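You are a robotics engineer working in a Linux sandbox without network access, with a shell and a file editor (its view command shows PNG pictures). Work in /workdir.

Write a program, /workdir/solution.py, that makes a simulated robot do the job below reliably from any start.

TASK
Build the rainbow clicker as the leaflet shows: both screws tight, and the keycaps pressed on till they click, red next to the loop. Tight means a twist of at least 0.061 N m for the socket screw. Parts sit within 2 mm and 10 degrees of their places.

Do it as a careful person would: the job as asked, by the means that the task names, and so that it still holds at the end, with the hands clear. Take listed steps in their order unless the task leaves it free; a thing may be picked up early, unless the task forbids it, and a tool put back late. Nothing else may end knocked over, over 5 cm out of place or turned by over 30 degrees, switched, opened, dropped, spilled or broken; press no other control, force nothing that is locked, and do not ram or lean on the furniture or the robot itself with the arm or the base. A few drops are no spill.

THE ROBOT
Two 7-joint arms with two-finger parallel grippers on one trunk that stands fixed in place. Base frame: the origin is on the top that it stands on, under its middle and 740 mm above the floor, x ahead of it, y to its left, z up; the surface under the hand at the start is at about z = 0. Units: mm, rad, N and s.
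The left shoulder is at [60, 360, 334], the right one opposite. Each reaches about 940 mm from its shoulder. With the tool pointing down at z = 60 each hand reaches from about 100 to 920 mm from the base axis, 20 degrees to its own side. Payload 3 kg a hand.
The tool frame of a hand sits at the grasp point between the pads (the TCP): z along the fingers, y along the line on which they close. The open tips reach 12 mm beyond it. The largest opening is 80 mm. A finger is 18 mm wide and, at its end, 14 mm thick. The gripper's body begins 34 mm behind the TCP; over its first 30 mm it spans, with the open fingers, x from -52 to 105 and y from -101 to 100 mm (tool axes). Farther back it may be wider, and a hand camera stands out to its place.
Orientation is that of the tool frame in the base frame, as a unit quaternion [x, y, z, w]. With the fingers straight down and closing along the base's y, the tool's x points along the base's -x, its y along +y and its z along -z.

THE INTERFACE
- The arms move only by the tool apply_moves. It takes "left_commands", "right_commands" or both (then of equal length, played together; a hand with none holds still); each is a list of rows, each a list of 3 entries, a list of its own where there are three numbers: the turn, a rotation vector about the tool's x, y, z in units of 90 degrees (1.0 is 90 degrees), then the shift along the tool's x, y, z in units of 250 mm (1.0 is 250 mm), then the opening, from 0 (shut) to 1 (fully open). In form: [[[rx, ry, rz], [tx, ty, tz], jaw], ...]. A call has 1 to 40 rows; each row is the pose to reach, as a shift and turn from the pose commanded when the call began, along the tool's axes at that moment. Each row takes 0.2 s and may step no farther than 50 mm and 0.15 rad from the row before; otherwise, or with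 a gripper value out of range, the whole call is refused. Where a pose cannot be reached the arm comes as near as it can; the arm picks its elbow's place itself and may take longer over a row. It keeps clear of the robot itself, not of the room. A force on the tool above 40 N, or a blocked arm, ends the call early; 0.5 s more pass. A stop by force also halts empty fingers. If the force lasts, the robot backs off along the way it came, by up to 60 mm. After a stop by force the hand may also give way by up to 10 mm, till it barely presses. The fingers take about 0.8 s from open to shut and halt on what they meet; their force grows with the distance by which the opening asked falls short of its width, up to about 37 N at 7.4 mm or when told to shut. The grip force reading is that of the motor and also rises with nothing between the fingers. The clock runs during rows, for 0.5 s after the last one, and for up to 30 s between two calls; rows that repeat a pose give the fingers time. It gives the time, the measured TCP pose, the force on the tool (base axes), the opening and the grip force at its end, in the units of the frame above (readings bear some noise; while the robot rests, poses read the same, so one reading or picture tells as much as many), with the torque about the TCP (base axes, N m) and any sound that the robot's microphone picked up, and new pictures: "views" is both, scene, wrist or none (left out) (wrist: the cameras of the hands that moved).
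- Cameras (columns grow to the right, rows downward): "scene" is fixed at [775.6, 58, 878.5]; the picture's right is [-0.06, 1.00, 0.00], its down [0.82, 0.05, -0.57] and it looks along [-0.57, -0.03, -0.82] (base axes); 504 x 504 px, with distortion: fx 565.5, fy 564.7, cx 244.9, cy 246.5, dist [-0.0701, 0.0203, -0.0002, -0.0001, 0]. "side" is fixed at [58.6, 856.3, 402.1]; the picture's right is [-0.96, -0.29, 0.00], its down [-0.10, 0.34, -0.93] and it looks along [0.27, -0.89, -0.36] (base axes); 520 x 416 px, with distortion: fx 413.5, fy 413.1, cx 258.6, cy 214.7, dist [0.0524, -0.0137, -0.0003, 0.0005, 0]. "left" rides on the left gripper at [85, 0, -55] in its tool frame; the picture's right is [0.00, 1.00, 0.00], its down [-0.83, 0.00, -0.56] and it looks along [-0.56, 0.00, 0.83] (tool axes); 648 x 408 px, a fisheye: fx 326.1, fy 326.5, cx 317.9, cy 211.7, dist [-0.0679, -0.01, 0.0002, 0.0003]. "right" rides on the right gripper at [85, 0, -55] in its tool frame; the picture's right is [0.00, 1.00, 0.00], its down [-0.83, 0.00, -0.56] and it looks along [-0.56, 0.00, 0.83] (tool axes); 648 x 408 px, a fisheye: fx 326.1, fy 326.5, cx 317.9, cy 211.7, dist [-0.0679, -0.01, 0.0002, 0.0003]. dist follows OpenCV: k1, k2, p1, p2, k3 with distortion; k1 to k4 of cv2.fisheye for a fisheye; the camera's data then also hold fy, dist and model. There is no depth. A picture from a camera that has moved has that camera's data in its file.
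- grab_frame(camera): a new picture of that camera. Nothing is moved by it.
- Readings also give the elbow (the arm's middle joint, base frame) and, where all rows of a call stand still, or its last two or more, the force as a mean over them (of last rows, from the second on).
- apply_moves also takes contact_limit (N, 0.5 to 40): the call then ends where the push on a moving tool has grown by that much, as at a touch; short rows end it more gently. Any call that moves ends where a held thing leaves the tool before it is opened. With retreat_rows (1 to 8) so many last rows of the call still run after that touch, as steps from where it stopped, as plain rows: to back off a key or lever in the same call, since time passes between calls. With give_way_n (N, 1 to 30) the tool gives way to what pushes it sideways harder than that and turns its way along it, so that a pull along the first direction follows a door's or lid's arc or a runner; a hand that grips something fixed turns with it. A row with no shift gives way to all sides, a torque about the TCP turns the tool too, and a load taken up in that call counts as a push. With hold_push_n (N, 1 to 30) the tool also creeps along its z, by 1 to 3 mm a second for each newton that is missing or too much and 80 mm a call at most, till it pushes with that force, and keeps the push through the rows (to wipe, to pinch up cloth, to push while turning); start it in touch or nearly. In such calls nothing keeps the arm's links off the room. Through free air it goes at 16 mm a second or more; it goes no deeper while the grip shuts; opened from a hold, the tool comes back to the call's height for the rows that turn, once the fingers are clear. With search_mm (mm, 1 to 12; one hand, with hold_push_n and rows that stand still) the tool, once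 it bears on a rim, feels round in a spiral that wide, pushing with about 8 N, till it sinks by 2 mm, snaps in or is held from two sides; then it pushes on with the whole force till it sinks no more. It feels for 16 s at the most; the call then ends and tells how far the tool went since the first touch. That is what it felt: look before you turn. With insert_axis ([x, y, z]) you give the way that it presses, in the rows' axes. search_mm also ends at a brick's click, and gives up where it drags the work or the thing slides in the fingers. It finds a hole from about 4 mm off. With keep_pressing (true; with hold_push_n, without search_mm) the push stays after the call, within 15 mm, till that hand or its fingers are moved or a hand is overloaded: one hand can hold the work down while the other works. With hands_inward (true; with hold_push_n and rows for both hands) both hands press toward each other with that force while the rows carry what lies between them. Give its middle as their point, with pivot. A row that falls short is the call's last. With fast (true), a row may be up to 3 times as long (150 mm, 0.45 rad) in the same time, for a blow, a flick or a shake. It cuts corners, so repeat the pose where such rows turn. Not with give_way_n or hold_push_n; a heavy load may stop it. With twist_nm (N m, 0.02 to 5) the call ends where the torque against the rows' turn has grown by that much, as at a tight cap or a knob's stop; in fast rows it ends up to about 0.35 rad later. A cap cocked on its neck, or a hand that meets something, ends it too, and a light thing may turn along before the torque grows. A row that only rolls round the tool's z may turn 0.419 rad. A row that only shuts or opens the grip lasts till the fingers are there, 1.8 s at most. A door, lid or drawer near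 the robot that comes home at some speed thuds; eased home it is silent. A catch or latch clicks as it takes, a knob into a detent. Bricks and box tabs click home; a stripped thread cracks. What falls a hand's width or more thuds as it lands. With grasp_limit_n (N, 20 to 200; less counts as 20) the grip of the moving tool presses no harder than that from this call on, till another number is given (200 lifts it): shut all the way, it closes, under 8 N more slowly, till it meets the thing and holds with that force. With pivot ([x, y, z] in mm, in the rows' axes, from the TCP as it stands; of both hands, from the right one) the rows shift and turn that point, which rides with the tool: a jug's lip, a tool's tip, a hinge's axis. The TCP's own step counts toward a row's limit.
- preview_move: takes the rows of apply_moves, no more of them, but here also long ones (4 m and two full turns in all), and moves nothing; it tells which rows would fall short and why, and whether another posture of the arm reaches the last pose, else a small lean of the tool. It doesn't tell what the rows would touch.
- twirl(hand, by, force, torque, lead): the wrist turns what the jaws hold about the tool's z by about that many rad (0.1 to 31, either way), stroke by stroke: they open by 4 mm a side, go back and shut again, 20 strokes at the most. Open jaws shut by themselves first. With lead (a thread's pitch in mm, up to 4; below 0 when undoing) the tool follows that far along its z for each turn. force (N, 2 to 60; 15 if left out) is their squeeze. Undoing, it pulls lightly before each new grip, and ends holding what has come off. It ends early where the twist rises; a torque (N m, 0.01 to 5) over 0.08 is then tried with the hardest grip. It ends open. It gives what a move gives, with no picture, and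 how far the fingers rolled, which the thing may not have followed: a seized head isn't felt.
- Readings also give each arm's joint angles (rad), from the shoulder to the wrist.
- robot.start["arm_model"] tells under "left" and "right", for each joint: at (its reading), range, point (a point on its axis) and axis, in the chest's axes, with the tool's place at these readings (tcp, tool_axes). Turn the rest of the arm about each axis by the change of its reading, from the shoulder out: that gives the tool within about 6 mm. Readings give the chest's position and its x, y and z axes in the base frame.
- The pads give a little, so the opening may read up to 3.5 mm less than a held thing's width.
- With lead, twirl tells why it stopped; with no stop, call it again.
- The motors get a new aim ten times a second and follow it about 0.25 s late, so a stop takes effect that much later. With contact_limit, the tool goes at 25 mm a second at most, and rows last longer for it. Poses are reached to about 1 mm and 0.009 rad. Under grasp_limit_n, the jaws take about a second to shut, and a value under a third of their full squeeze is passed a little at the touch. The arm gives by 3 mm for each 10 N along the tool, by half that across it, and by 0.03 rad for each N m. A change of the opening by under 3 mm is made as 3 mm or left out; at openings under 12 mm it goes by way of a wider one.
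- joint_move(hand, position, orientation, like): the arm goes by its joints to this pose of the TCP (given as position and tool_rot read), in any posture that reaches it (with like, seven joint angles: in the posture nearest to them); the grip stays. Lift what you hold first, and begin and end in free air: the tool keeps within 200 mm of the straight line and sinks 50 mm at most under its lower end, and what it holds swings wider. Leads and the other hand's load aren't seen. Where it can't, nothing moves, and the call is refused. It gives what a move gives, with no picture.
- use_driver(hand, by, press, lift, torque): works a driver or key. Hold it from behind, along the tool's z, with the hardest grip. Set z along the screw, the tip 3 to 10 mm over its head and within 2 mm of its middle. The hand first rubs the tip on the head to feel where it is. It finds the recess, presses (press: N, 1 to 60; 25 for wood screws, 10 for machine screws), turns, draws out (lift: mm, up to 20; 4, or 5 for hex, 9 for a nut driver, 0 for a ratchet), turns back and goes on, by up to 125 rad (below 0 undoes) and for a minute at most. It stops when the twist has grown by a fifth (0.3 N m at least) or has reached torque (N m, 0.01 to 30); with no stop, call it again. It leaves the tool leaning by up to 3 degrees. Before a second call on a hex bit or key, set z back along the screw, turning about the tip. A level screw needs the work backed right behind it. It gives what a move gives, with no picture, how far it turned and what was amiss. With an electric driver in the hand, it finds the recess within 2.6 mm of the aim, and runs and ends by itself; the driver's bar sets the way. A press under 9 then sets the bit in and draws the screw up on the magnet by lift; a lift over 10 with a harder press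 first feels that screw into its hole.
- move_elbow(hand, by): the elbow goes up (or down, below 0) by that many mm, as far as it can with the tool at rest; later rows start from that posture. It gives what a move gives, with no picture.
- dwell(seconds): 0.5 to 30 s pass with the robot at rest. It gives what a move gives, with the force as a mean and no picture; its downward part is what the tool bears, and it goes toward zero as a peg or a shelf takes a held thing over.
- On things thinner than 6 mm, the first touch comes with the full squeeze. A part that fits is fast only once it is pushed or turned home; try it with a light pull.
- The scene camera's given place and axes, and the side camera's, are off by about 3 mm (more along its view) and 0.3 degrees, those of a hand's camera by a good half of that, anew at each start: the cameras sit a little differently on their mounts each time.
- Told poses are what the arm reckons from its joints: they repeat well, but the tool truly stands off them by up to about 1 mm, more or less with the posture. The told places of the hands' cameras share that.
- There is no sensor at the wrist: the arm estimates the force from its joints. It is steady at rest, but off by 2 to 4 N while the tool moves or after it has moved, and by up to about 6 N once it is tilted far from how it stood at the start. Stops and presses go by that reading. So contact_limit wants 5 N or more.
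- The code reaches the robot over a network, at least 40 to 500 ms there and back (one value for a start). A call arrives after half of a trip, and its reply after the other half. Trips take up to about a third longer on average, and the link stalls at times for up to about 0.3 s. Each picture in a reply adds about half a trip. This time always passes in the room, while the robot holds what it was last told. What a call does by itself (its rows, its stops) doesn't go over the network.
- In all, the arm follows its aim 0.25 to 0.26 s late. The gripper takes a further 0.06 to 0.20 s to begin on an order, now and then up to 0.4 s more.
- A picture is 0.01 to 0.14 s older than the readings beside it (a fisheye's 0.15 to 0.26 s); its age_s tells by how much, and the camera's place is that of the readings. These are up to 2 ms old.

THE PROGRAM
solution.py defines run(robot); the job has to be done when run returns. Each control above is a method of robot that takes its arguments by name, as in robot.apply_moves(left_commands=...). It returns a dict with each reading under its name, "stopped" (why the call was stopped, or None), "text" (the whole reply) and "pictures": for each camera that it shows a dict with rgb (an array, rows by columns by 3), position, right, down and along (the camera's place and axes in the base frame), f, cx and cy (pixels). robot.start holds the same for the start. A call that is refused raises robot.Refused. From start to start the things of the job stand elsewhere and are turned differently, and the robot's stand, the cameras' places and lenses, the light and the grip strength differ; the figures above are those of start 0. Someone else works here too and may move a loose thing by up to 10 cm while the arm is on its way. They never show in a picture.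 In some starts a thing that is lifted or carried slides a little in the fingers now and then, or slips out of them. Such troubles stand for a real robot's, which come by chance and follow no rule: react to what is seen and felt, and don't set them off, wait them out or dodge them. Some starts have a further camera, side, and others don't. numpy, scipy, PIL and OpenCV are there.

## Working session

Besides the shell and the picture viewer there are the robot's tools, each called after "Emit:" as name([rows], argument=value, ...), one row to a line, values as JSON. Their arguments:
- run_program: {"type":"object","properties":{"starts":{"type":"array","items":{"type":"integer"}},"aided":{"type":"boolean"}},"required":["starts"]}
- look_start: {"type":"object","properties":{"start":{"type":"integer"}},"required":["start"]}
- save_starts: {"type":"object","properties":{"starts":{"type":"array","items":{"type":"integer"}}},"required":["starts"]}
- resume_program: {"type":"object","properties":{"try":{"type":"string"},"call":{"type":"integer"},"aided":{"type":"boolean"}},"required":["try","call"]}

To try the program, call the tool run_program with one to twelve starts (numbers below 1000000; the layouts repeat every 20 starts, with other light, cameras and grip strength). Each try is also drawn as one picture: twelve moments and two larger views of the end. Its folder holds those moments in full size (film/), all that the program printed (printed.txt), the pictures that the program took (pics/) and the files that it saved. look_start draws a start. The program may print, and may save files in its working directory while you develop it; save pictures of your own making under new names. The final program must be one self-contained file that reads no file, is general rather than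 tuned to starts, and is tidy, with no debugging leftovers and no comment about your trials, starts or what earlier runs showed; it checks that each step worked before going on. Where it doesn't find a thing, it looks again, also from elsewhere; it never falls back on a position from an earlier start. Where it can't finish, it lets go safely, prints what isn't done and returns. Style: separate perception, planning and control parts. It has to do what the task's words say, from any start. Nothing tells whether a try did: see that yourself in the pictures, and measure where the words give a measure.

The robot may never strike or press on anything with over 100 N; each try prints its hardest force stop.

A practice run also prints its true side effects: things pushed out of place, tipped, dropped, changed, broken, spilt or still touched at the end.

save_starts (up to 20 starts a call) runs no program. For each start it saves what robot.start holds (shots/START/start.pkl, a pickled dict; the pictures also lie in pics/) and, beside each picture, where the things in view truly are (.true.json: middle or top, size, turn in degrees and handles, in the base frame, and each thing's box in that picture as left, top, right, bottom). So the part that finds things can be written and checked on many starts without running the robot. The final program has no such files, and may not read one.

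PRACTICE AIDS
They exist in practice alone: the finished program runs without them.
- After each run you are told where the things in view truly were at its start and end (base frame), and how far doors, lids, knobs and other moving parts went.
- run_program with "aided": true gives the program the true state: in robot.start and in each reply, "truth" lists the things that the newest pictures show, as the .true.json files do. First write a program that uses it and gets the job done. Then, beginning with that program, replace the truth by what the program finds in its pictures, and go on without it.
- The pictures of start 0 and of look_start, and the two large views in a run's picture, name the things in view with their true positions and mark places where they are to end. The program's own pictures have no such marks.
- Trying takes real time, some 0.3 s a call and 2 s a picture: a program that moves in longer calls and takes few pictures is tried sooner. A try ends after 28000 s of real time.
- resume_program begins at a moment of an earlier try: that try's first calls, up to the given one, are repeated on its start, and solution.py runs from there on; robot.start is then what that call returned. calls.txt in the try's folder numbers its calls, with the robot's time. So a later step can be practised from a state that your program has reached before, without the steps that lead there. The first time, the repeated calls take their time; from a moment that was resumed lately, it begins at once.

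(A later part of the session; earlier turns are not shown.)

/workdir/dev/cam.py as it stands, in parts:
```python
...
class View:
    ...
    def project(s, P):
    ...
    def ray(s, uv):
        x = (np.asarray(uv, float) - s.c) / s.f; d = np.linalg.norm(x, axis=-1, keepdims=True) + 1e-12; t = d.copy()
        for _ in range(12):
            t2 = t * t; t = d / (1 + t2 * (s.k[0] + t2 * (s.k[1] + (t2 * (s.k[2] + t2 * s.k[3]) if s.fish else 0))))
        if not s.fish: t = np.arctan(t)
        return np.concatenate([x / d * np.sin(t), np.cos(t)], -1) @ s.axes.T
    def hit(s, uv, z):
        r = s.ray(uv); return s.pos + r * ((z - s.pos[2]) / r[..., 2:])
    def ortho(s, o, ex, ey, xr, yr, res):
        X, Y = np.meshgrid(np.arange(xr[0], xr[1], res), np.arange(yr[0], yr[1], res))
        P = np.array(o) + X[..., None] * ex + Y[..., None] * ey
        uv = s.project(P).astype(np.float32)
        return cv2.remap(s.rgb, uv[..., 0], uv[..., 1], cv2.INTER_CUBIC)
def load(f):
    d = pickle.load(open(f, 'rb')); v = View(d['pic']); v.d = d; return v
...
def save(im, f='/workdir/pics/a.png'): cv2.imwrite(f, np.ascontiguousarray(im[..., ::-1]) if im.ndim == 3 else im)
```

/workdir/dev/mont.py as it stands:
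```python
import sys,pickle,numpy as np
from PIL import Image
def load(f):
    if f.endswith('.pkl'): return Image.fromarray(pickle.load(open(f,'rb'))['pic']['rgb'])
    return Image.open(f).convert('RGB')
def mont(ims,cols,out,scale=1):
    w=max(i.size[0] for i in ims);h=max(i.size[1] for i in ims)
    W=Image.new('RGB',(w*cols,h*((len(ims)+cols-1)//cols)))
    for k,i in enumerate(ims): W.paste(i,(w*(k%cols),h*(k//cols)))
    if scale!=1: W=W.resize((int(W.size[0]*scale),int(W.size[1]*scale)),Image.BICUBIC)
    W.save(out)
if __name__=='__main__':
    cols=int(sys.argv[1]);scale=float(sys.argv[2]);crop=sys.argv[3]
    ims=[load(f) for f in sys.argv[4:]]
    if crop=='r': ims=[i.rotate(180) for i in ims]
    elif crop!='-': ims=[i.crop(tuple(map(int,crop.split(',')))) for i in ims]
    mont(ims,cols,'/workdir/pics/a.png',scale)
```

View /workdir/pics/a.png

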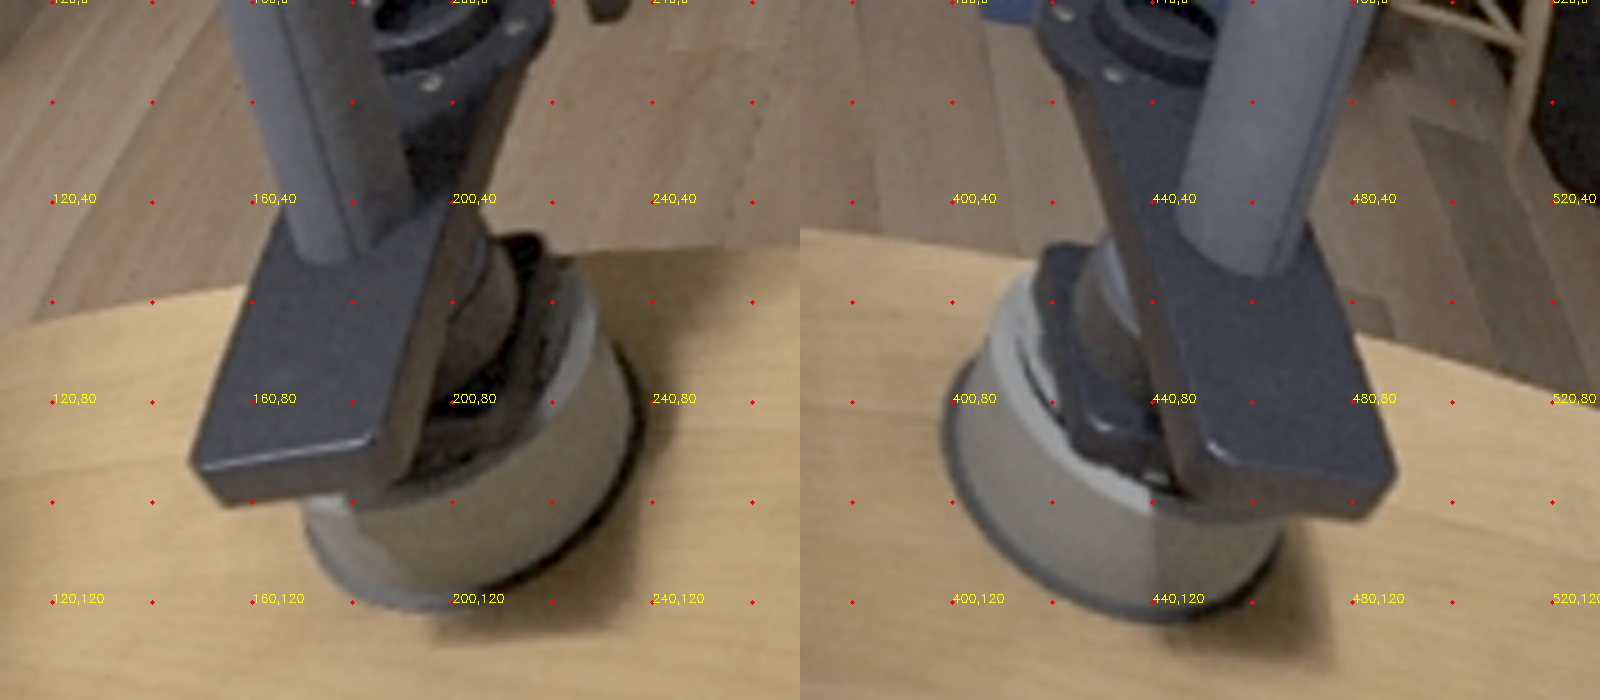

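```bash
cd /workdir; cat >> dev/cam.py <<'E'
def tri(obs):
    A=np.zeros((3,3));b=np.zeros(3)
    for v,uv in obs:
        d=v.ray(uv);M=np.eye(3)-np.outer(d,d);A+=M;b+=M@v.pos
    p=np.linalg.solve(A,b);return p.round(1),np.round([np.linalg.norm(v.project(p)-uv) for v,uv in obs],1)
E
python - <<'E'
import sys; sys.path.insert(0,'dev')
from cam import *
s=7
v=load(f'runs/013_start{s}/sv1.pkl'); w=load(f'runs/013_start{s}/sv4.pkl')
print(tri([(v,(148.5,92.5)),(w,(451,88.5))]),tri([(v,(184,87)),(w,(488,94))]))
print('bottom',tri([(v,(154,100)),(w,(446,98))]))
print('mast',tri([(v,(180,46)),(w,(458,48))]),tri([(v,(168,0)),(w,(470,2))]))
print('foot',v.hit([(237,82),(192,121),(220,110)],-2),w.hit([(398,85),(443,124)],-2))
print('left base plate',v.hit([(394,192),(517,196),(376,38)],0))
for s in (0,3,5,8):
  d=pickle.load(open(f'shots/{s}/start.pkl','rb'));print(s,{k:np.round(p['position']) for k,p in d['pictures'].items()})
E
python dev/mont.py 4 0.9 - $(ls shots/*/pics/000_side.png | head -8)
```

```text
(array([ 67. , -21.7, 105. ]), array([1.5, 1.5])) (array([ 68.6,  26.6, 107. ]), array([1.2, 1.2]))
bottom (array([ 67.8, -21.9,  87.6]), array([2.1, 2.2]))
mast (array([  1.4,   4.3, 107.8]), array([1., 1.])) (array([-18.6,   4.5, 174.8]), array([0.7, 0.7]))
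foot [[-14.72499907  52.70966476  -2.        ]
 [ 47.32713977  -6.7684784   -2.        ]
 [ 33.02664353  33.89268782  -2.        ]] [[ -8.40927312 -50.34225783  -2.        ]
 [ 53.91825359   8.71756529  -2.        ]]
left base plate [[ 153.98579125  262.00993332    0.        ]
 [ 155.91193263  450.39518142    0.        ]
 [-103.90845719  261.64087509    0.        ]]
0 {'scene': array([776.,  58., 878.]), 'right': array([ 417., -248.,  322.]), 'left': array([526., 253., 373.]), 'side': array([ 59., 856., 402.])}
3 {'scene': array([-174.,  303.,  779.]), 'right': array([ 295., -391.,  386.]), 'left': array([399.,   1., 383.]), 'side': array([-116.,  -63., 1302.])}
5 {'scene': array([-99.,  -2., 891.]), 'right': array([460., -59., 315.]), 'left': array([478., 408., 342.]), 'side': array([ 228.,  169., 1064.])}
8 {'scene': array([264., 715., 718.]), 'right': array([ 353., -208.,  302.]), 'left': array([398., 195., 358.]), 'side': array([  9., -78., 961.])}
```

View /workdir/pics/a.png

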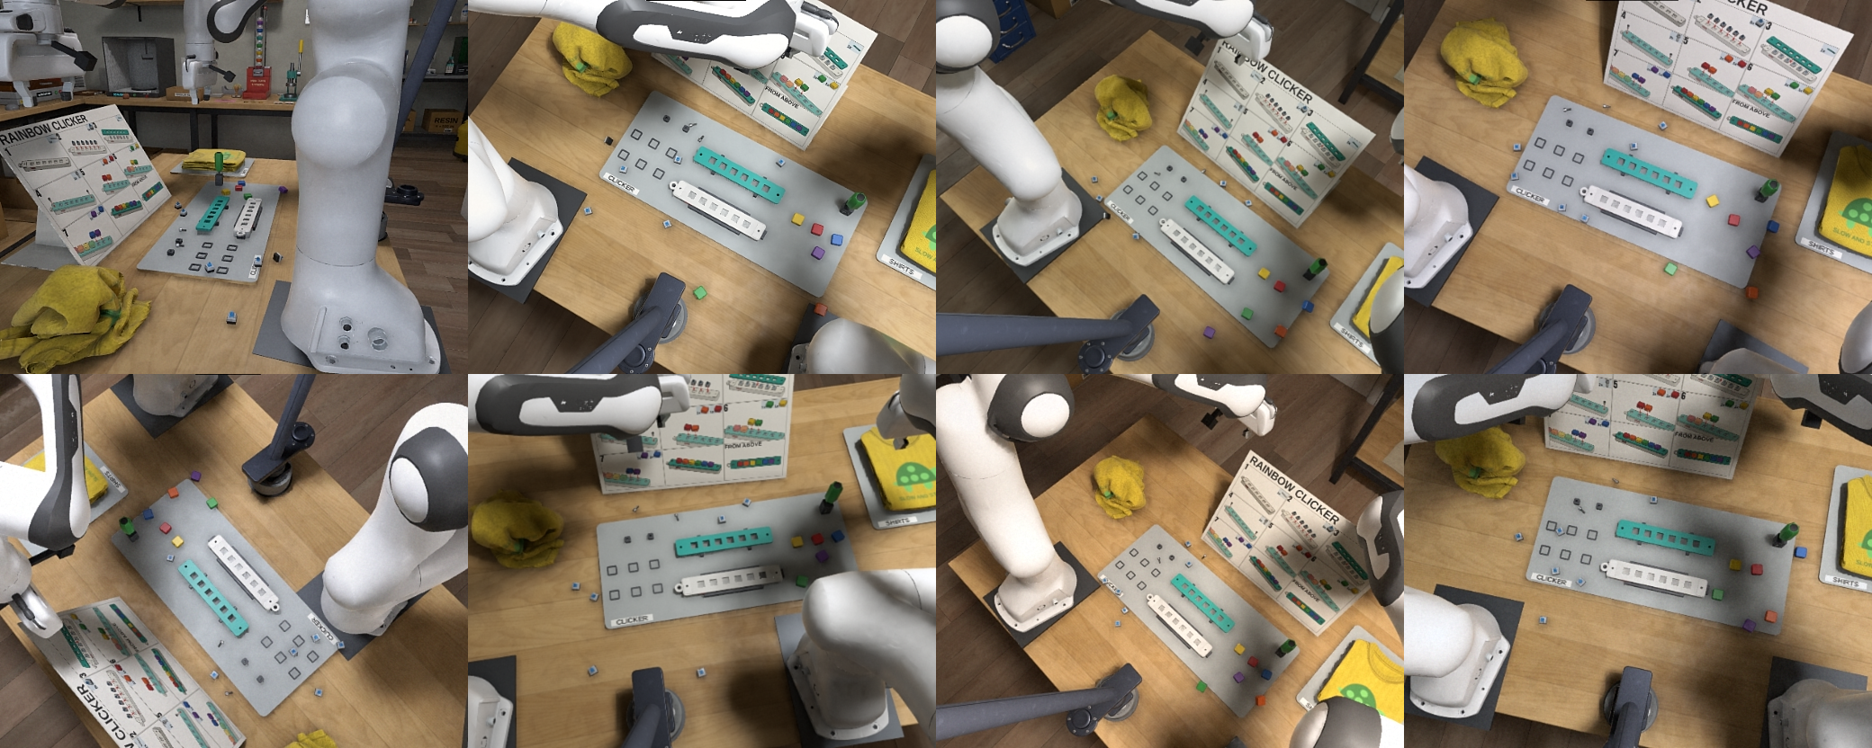

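```bash
cd /workdir
python - <<'E'
import sys; sys.path.insert(0,'dev')
from cam import *
import glob
ims=[]
for f in sorted(glob.glob('runs/003_start0/*.pkl')):
    v=load(f)
    for t in v.d['truth'] or []:
        if t['name'] in('key switch','keycap','socket screw'):
            c=np.array(t['centre']);d=np.linalg.norm(c-v.pos);uv=v.project(c)
            if d<150 and 60<uv[0]<590 and 50<uv[1]<350:
                z=(c-v.pos)/d;x=np.cross(v.axes[:,1],z);x/=np.linalg.norm(x);y=np.cross(z,x)
                im=v.ortho(c,-x,-y,(-20,20),(-20,20),40/300)[:300,:300].copy()
                cv2.putText(im,f"{f[16:-4]} d{d:.0f} t{t['tilt']}",(2,12),0,.45,(255,255,0));ims.append(im)
print(len(ims))
ims=ims[:18]+[ims[0]*0]*(18-len(ims))
save(np.vstack([np.hstack(ims[i:i+6]) for i in (0,6,12)]))
E
```

```text
10
```

View /workdir/pics/a.png

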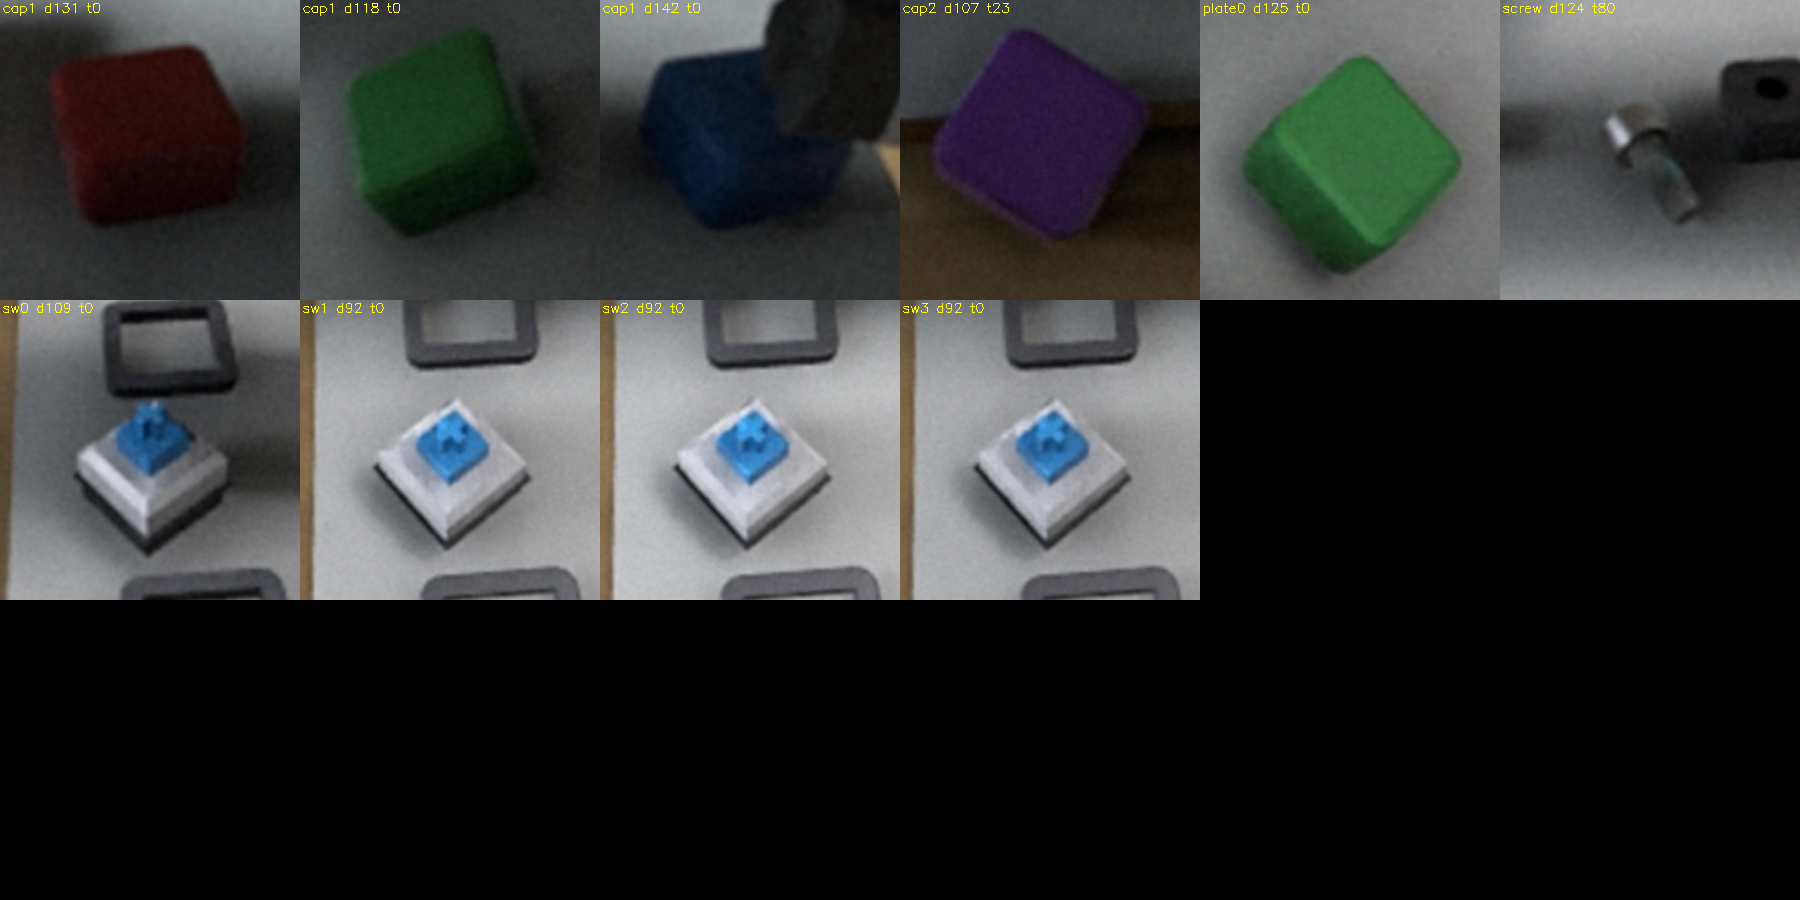

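```bash
cd /workdir; python dev/ba.py | tail -12; ls runs/00[6-9]_start0/*.pkl runs/01[0-2]_start0/*.pkl | sed 's/runs.//;s/_start0//' | tr '\n' ' '
```

```text
[361.35  35.87  22.42 -85.16 207.55  37.78  14.61  26.05  94.08   2.54   0.15]
[271.68  28.16  23.52 -85.09 207.92  37.98  14.29  26.04  94.06   2.32   1.52]
[-0.71  0.5  -1.14 -0.1  -0.03  0.22]
[ 2.07 -1.72  1.36  0.1  -0.02 -0.33]
[[-0.17  0.08 -0.16 -0.03  0.2   0.14 -0.04  0.19  0.1   0.33 -0.09 -0.07  0.09 -0.22 -0.01  0.06  0.08  0.18  0.24 -0.29 -0.03 -0.59]
 [-0.39 -0.12  0.48 -0.2  -0.19 -0.24 -0.33 -0.12 -0.26 -0.5  -0.78  0.19  0.01  0.3   0.3   0.05  0.23  0.1   0.42  0.34  0.03  0.7 ]
 [ 0.13 -0.06 -0.07 -0.01 -0.09 -0.08 -0.28  0.04  0.03  0.01  0.38  0.21 -0.22  0.12 -0.01 -0.23 -0.17  0.16 -0.3   0.05  0.23  0.17]]
1.5 6965 0.34271082500184474
[361.37  35.92  22.48 -85.12 207.5   37.77  14.62  26.04  94.03   2.53   0.16]
[271.69  28.19  23.7  -85.05 207.93  38.03  14.28  26.06  94.14   2.31   1.42]
[-0.79  0.74 -1.3  -0.03 -0.13  0.12]
[ 2.   -1.98  1.3   0.12  0.14 -0.32]
006/s0.pkl 006/s1.pkl 006/s2.pkl 006/s3.pkl 006/s4.pkl 006/s5.pkl 007/p0.pkl 007/p1.pkl 007/p2.pkl 007/p3.pkl 007/p4.pkl 007/p5.pkl 008/q0.pkl 008/q1.pkl 008/q2.pkl 008/q3.pkl 008/q4.pkl 008/q5.pkl 008/q6.pkl 008/q7.pkl 008/q8.pkl 009/q0.pkl 009/q1.pkl 009/q2.pkl 009/q3.pkl 009/q4.pkl 009/q5.pkl 010/q0.pkl 010/q1.pkl 010/q2.pkl 010/q3.pkl 010/q4.pkl 010/q5.pkl 010/q6.pkl 010/q7.pkl 010/q8.pkl 010/q9.pkl 011/q0.pkl 011/r0.pkl 012/q0.pkl 012/q1.pkl 012/q2.pkl 012/q3.pkl 012/q4.pkl 012/q5.pkl 012/r0.pkl 
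```

```bash
cd /workdir; python dev/mont.py 3 1 - runs/006_start0/s[345].pkl runs/007_start0/p[235].pkl runs/008_start0/q[678].pkl
```

```text
(no output)
```

View /workdir/pics/a.png

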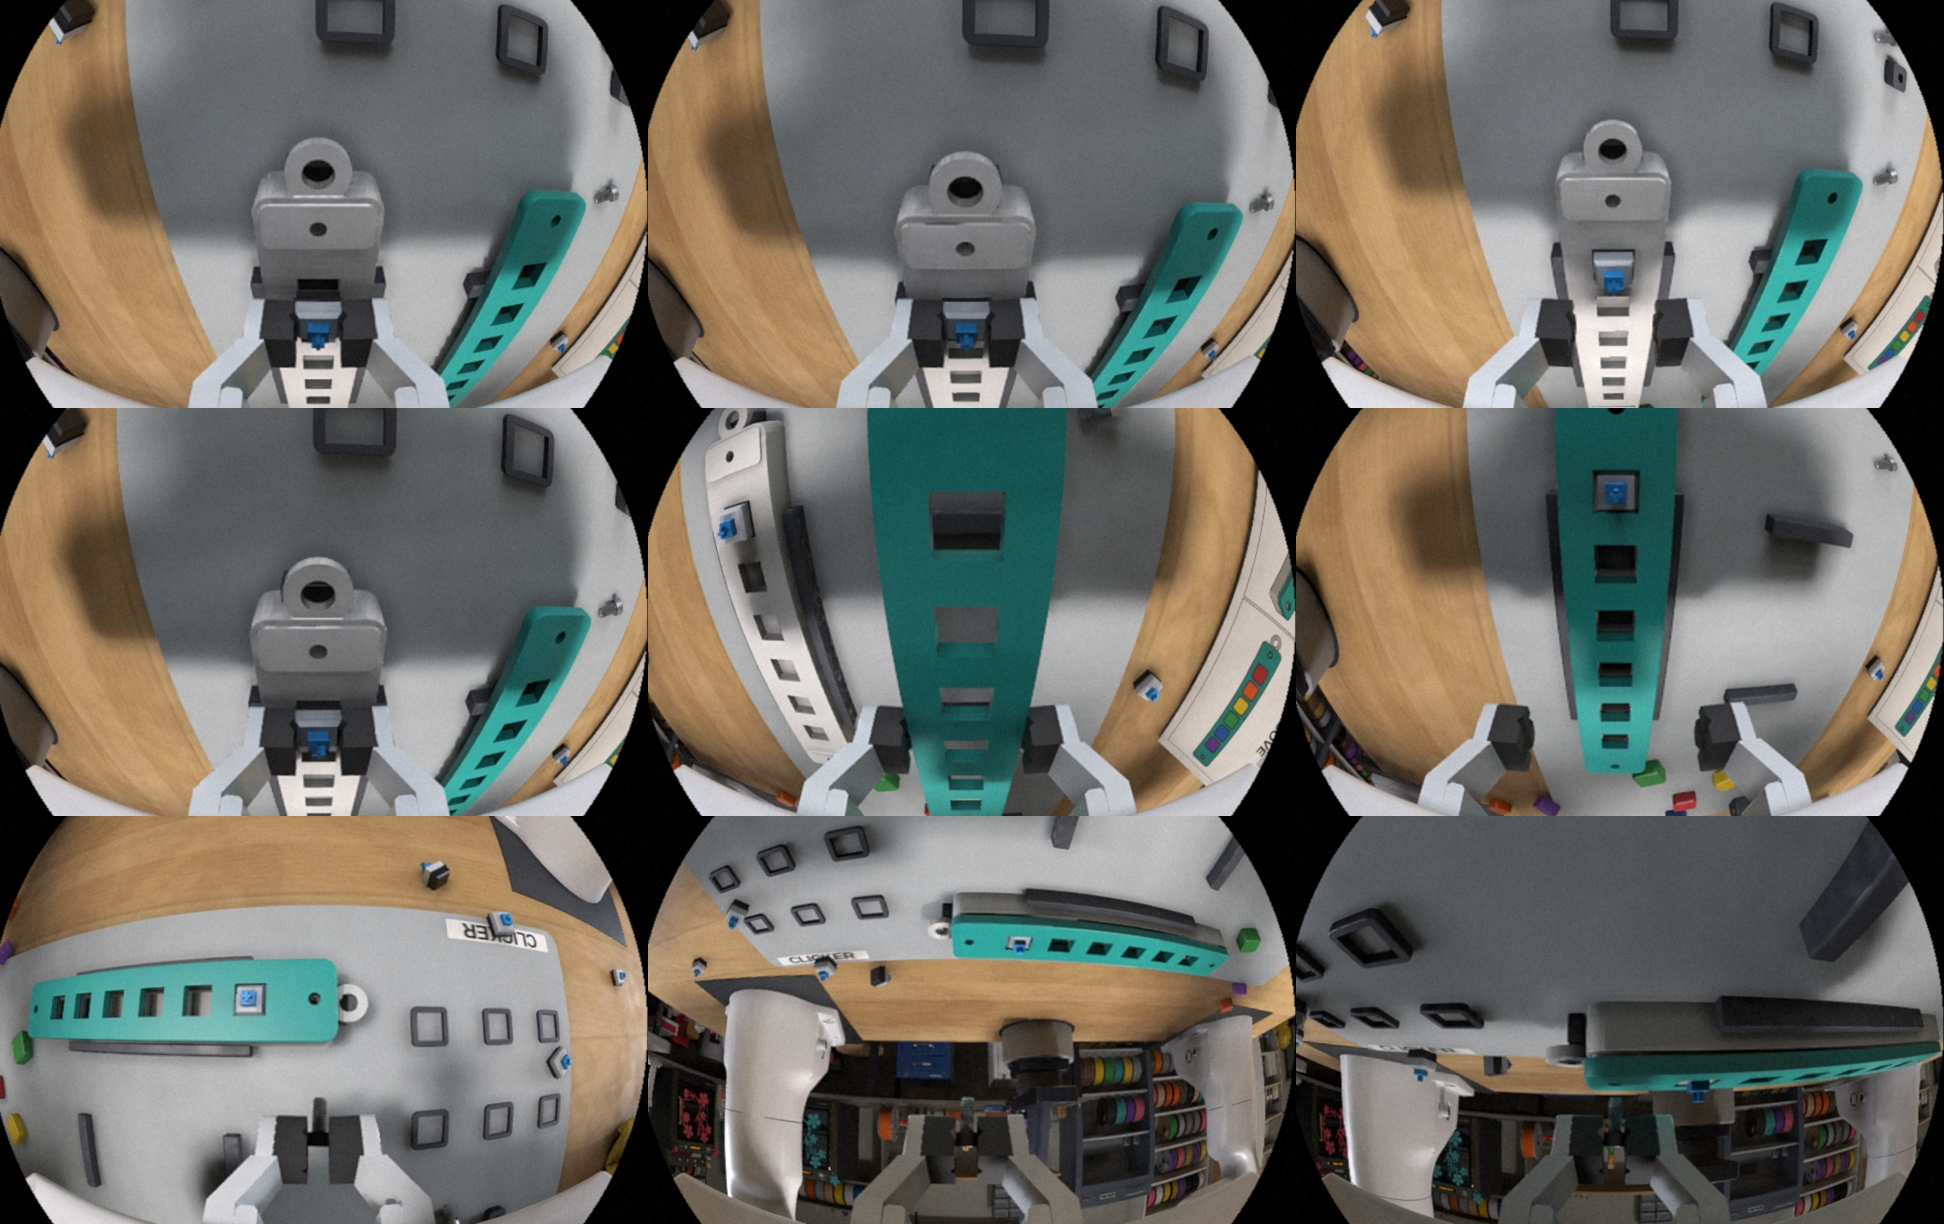

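```bash
cd /workdir
python - <<'E'
import sys; sys.path.insert(0,'dev')
from cam import *
import glob,collections
S=collections.defaultdict(list)
for d in sorted(glob.glob('runs/013_start*')):
    V=[load(f'{d}/sv{k}.pkl') for k in range(6)]
    T={}
    for v in V:
        for t in v.d['truth']: T.setdefault((t['name'],tuple(np.round(np.array(t['centre'])/6))),t)
    pl=[t for t in T.values() if t['name']=='top plate'][0];a=np.radians(pl['yaw']);u=np.array([np.cos(a),np.sin(a),0]);w=np.array([-np.sin(a),np.cos(a),0]);c=np.array(pl['centre'])
    for v in V:
        def col(P):
            uv=v.project(np.atleast_2d(P));ok=(uv[:,1]<280)&(uv[:,1]>3)&(np.linalg.norm(uv-v.c,axis=1)<290)
            if not ok.any(): return None
            uv=np.round(uv[ok]).astype(int);return np.median(cv2.blur(v.rgb,(3,3))[uv[:,1],uv[:,0]].astype(float),0)
        mat=col([c+u*i+w*j-[0,0,12] for i in range(-250,251,20) for j in (-135,-45,70)])
        if mat is None: continue
        S['mat'].append(mat)
        def add(k,P):
            x=col(P)
            if x is not None: S[k].append(x/mat*mat.mean())
        add('teal',[c+u*i+w*13+[0,0,3] for i in range(-90,91,10)])
        for p in [(100,120,-4),(100,-130,-4),(60,200,-4),(60,-200,-4)]: add('wood',p)
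        for t in T.values():
            p=np.array(t['centre'])
            if t['name']=='keycap': add('cap',p+[0,0,5])
            if t['name']=='key switch' and t['tilt']==0: add('stem',p+[0,0,5.5])
            if t['name']=='t-shirt': add('shirt',[p+[i,j,10] for i in (-60,60) for j in (-40,40)])
for k,x in S.items():
    h=cv2.cvtColor(np.float32([x])/255,cv2.COLOR_RGB2HSV)[0];h[:,0]=(h[:,0]+30)%360-30
    groups=[h] if k!='cap' else [h[(h[:,0]>a)&(h[:,0]<=b)] for a,b in zip([-30,8,32,80,170,245],[8,32,80,170,245,330])]
    for g in groups: print(k,len(g),*[np.percentile(g[:,i],[0,5,50,95,100]).round(2 if i else 0) for i in range(3)])
m=np.array(S['mat']);print(np.percentile(m/m.mean(1)[:,None],[0,50,100],axis=0).round(2))
E
```

```text
mat 72 [  7.  25. 190. 221. 240.] [0.01 0.01 0.06 0.14 0.14] [0.44 0.5  0.69 0.93 1.  ]
teal 48 [168. 173. 175. 177. 177.] [0.29 0.34 0.53 0.66 0.67] [0.32 0.37 0.71 0.86 0.95]
wood 169 [ 28.  30.  32.  34. 210.] [0.32 0.44 0.48 0.56 0.64] [0.17 0.26 0.6  0.85 0.97]
stem 217 [ -6. 202. 210. 219. 239.] [0.02 0.07 0.43 0.65 0.69] [0.09 0.32 0.57 0.82 0.91]
cap 37 [-7. -5. -1.  2.  2.] [0.26 0.28 0.64 0.76 0.77] [0.32 0.43 0.8  0.99 1.08]
cap 55 [10. 14. 18. 21. 21.] [0.43 0.56 0.76 0.88 0.9 ] [0.33 0.44 0.81 1.04 1.08]
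cap 42 [35. 43. 47. 56. 57.] [0.21 0.35 0.64 0.83 0.85] [0.28 0.56 0.95 1.06 1.08]
cap 56 [116. 120. 126. 129. 131.] [0.3  0.39 0.51 0.59 0.61] [0.16 0.27 0.58 0.79 0.85]
cap 36 [201. 215. 218. 222. 224.] [0.13 0.31 0.62 0.7  0.71] [0.32 0.37 0.73 0.93 0.99]
cap 53 [267. 270. 274. 277. 286.] [0.22 0.33 0.51 0.6  0.62] [0.22 0.3  0.6  0.81 0.98]
[[0.91 0.99 0.94]
 [0.98 1.01 1.02]
 [1.06 1.03 1.07]]
```

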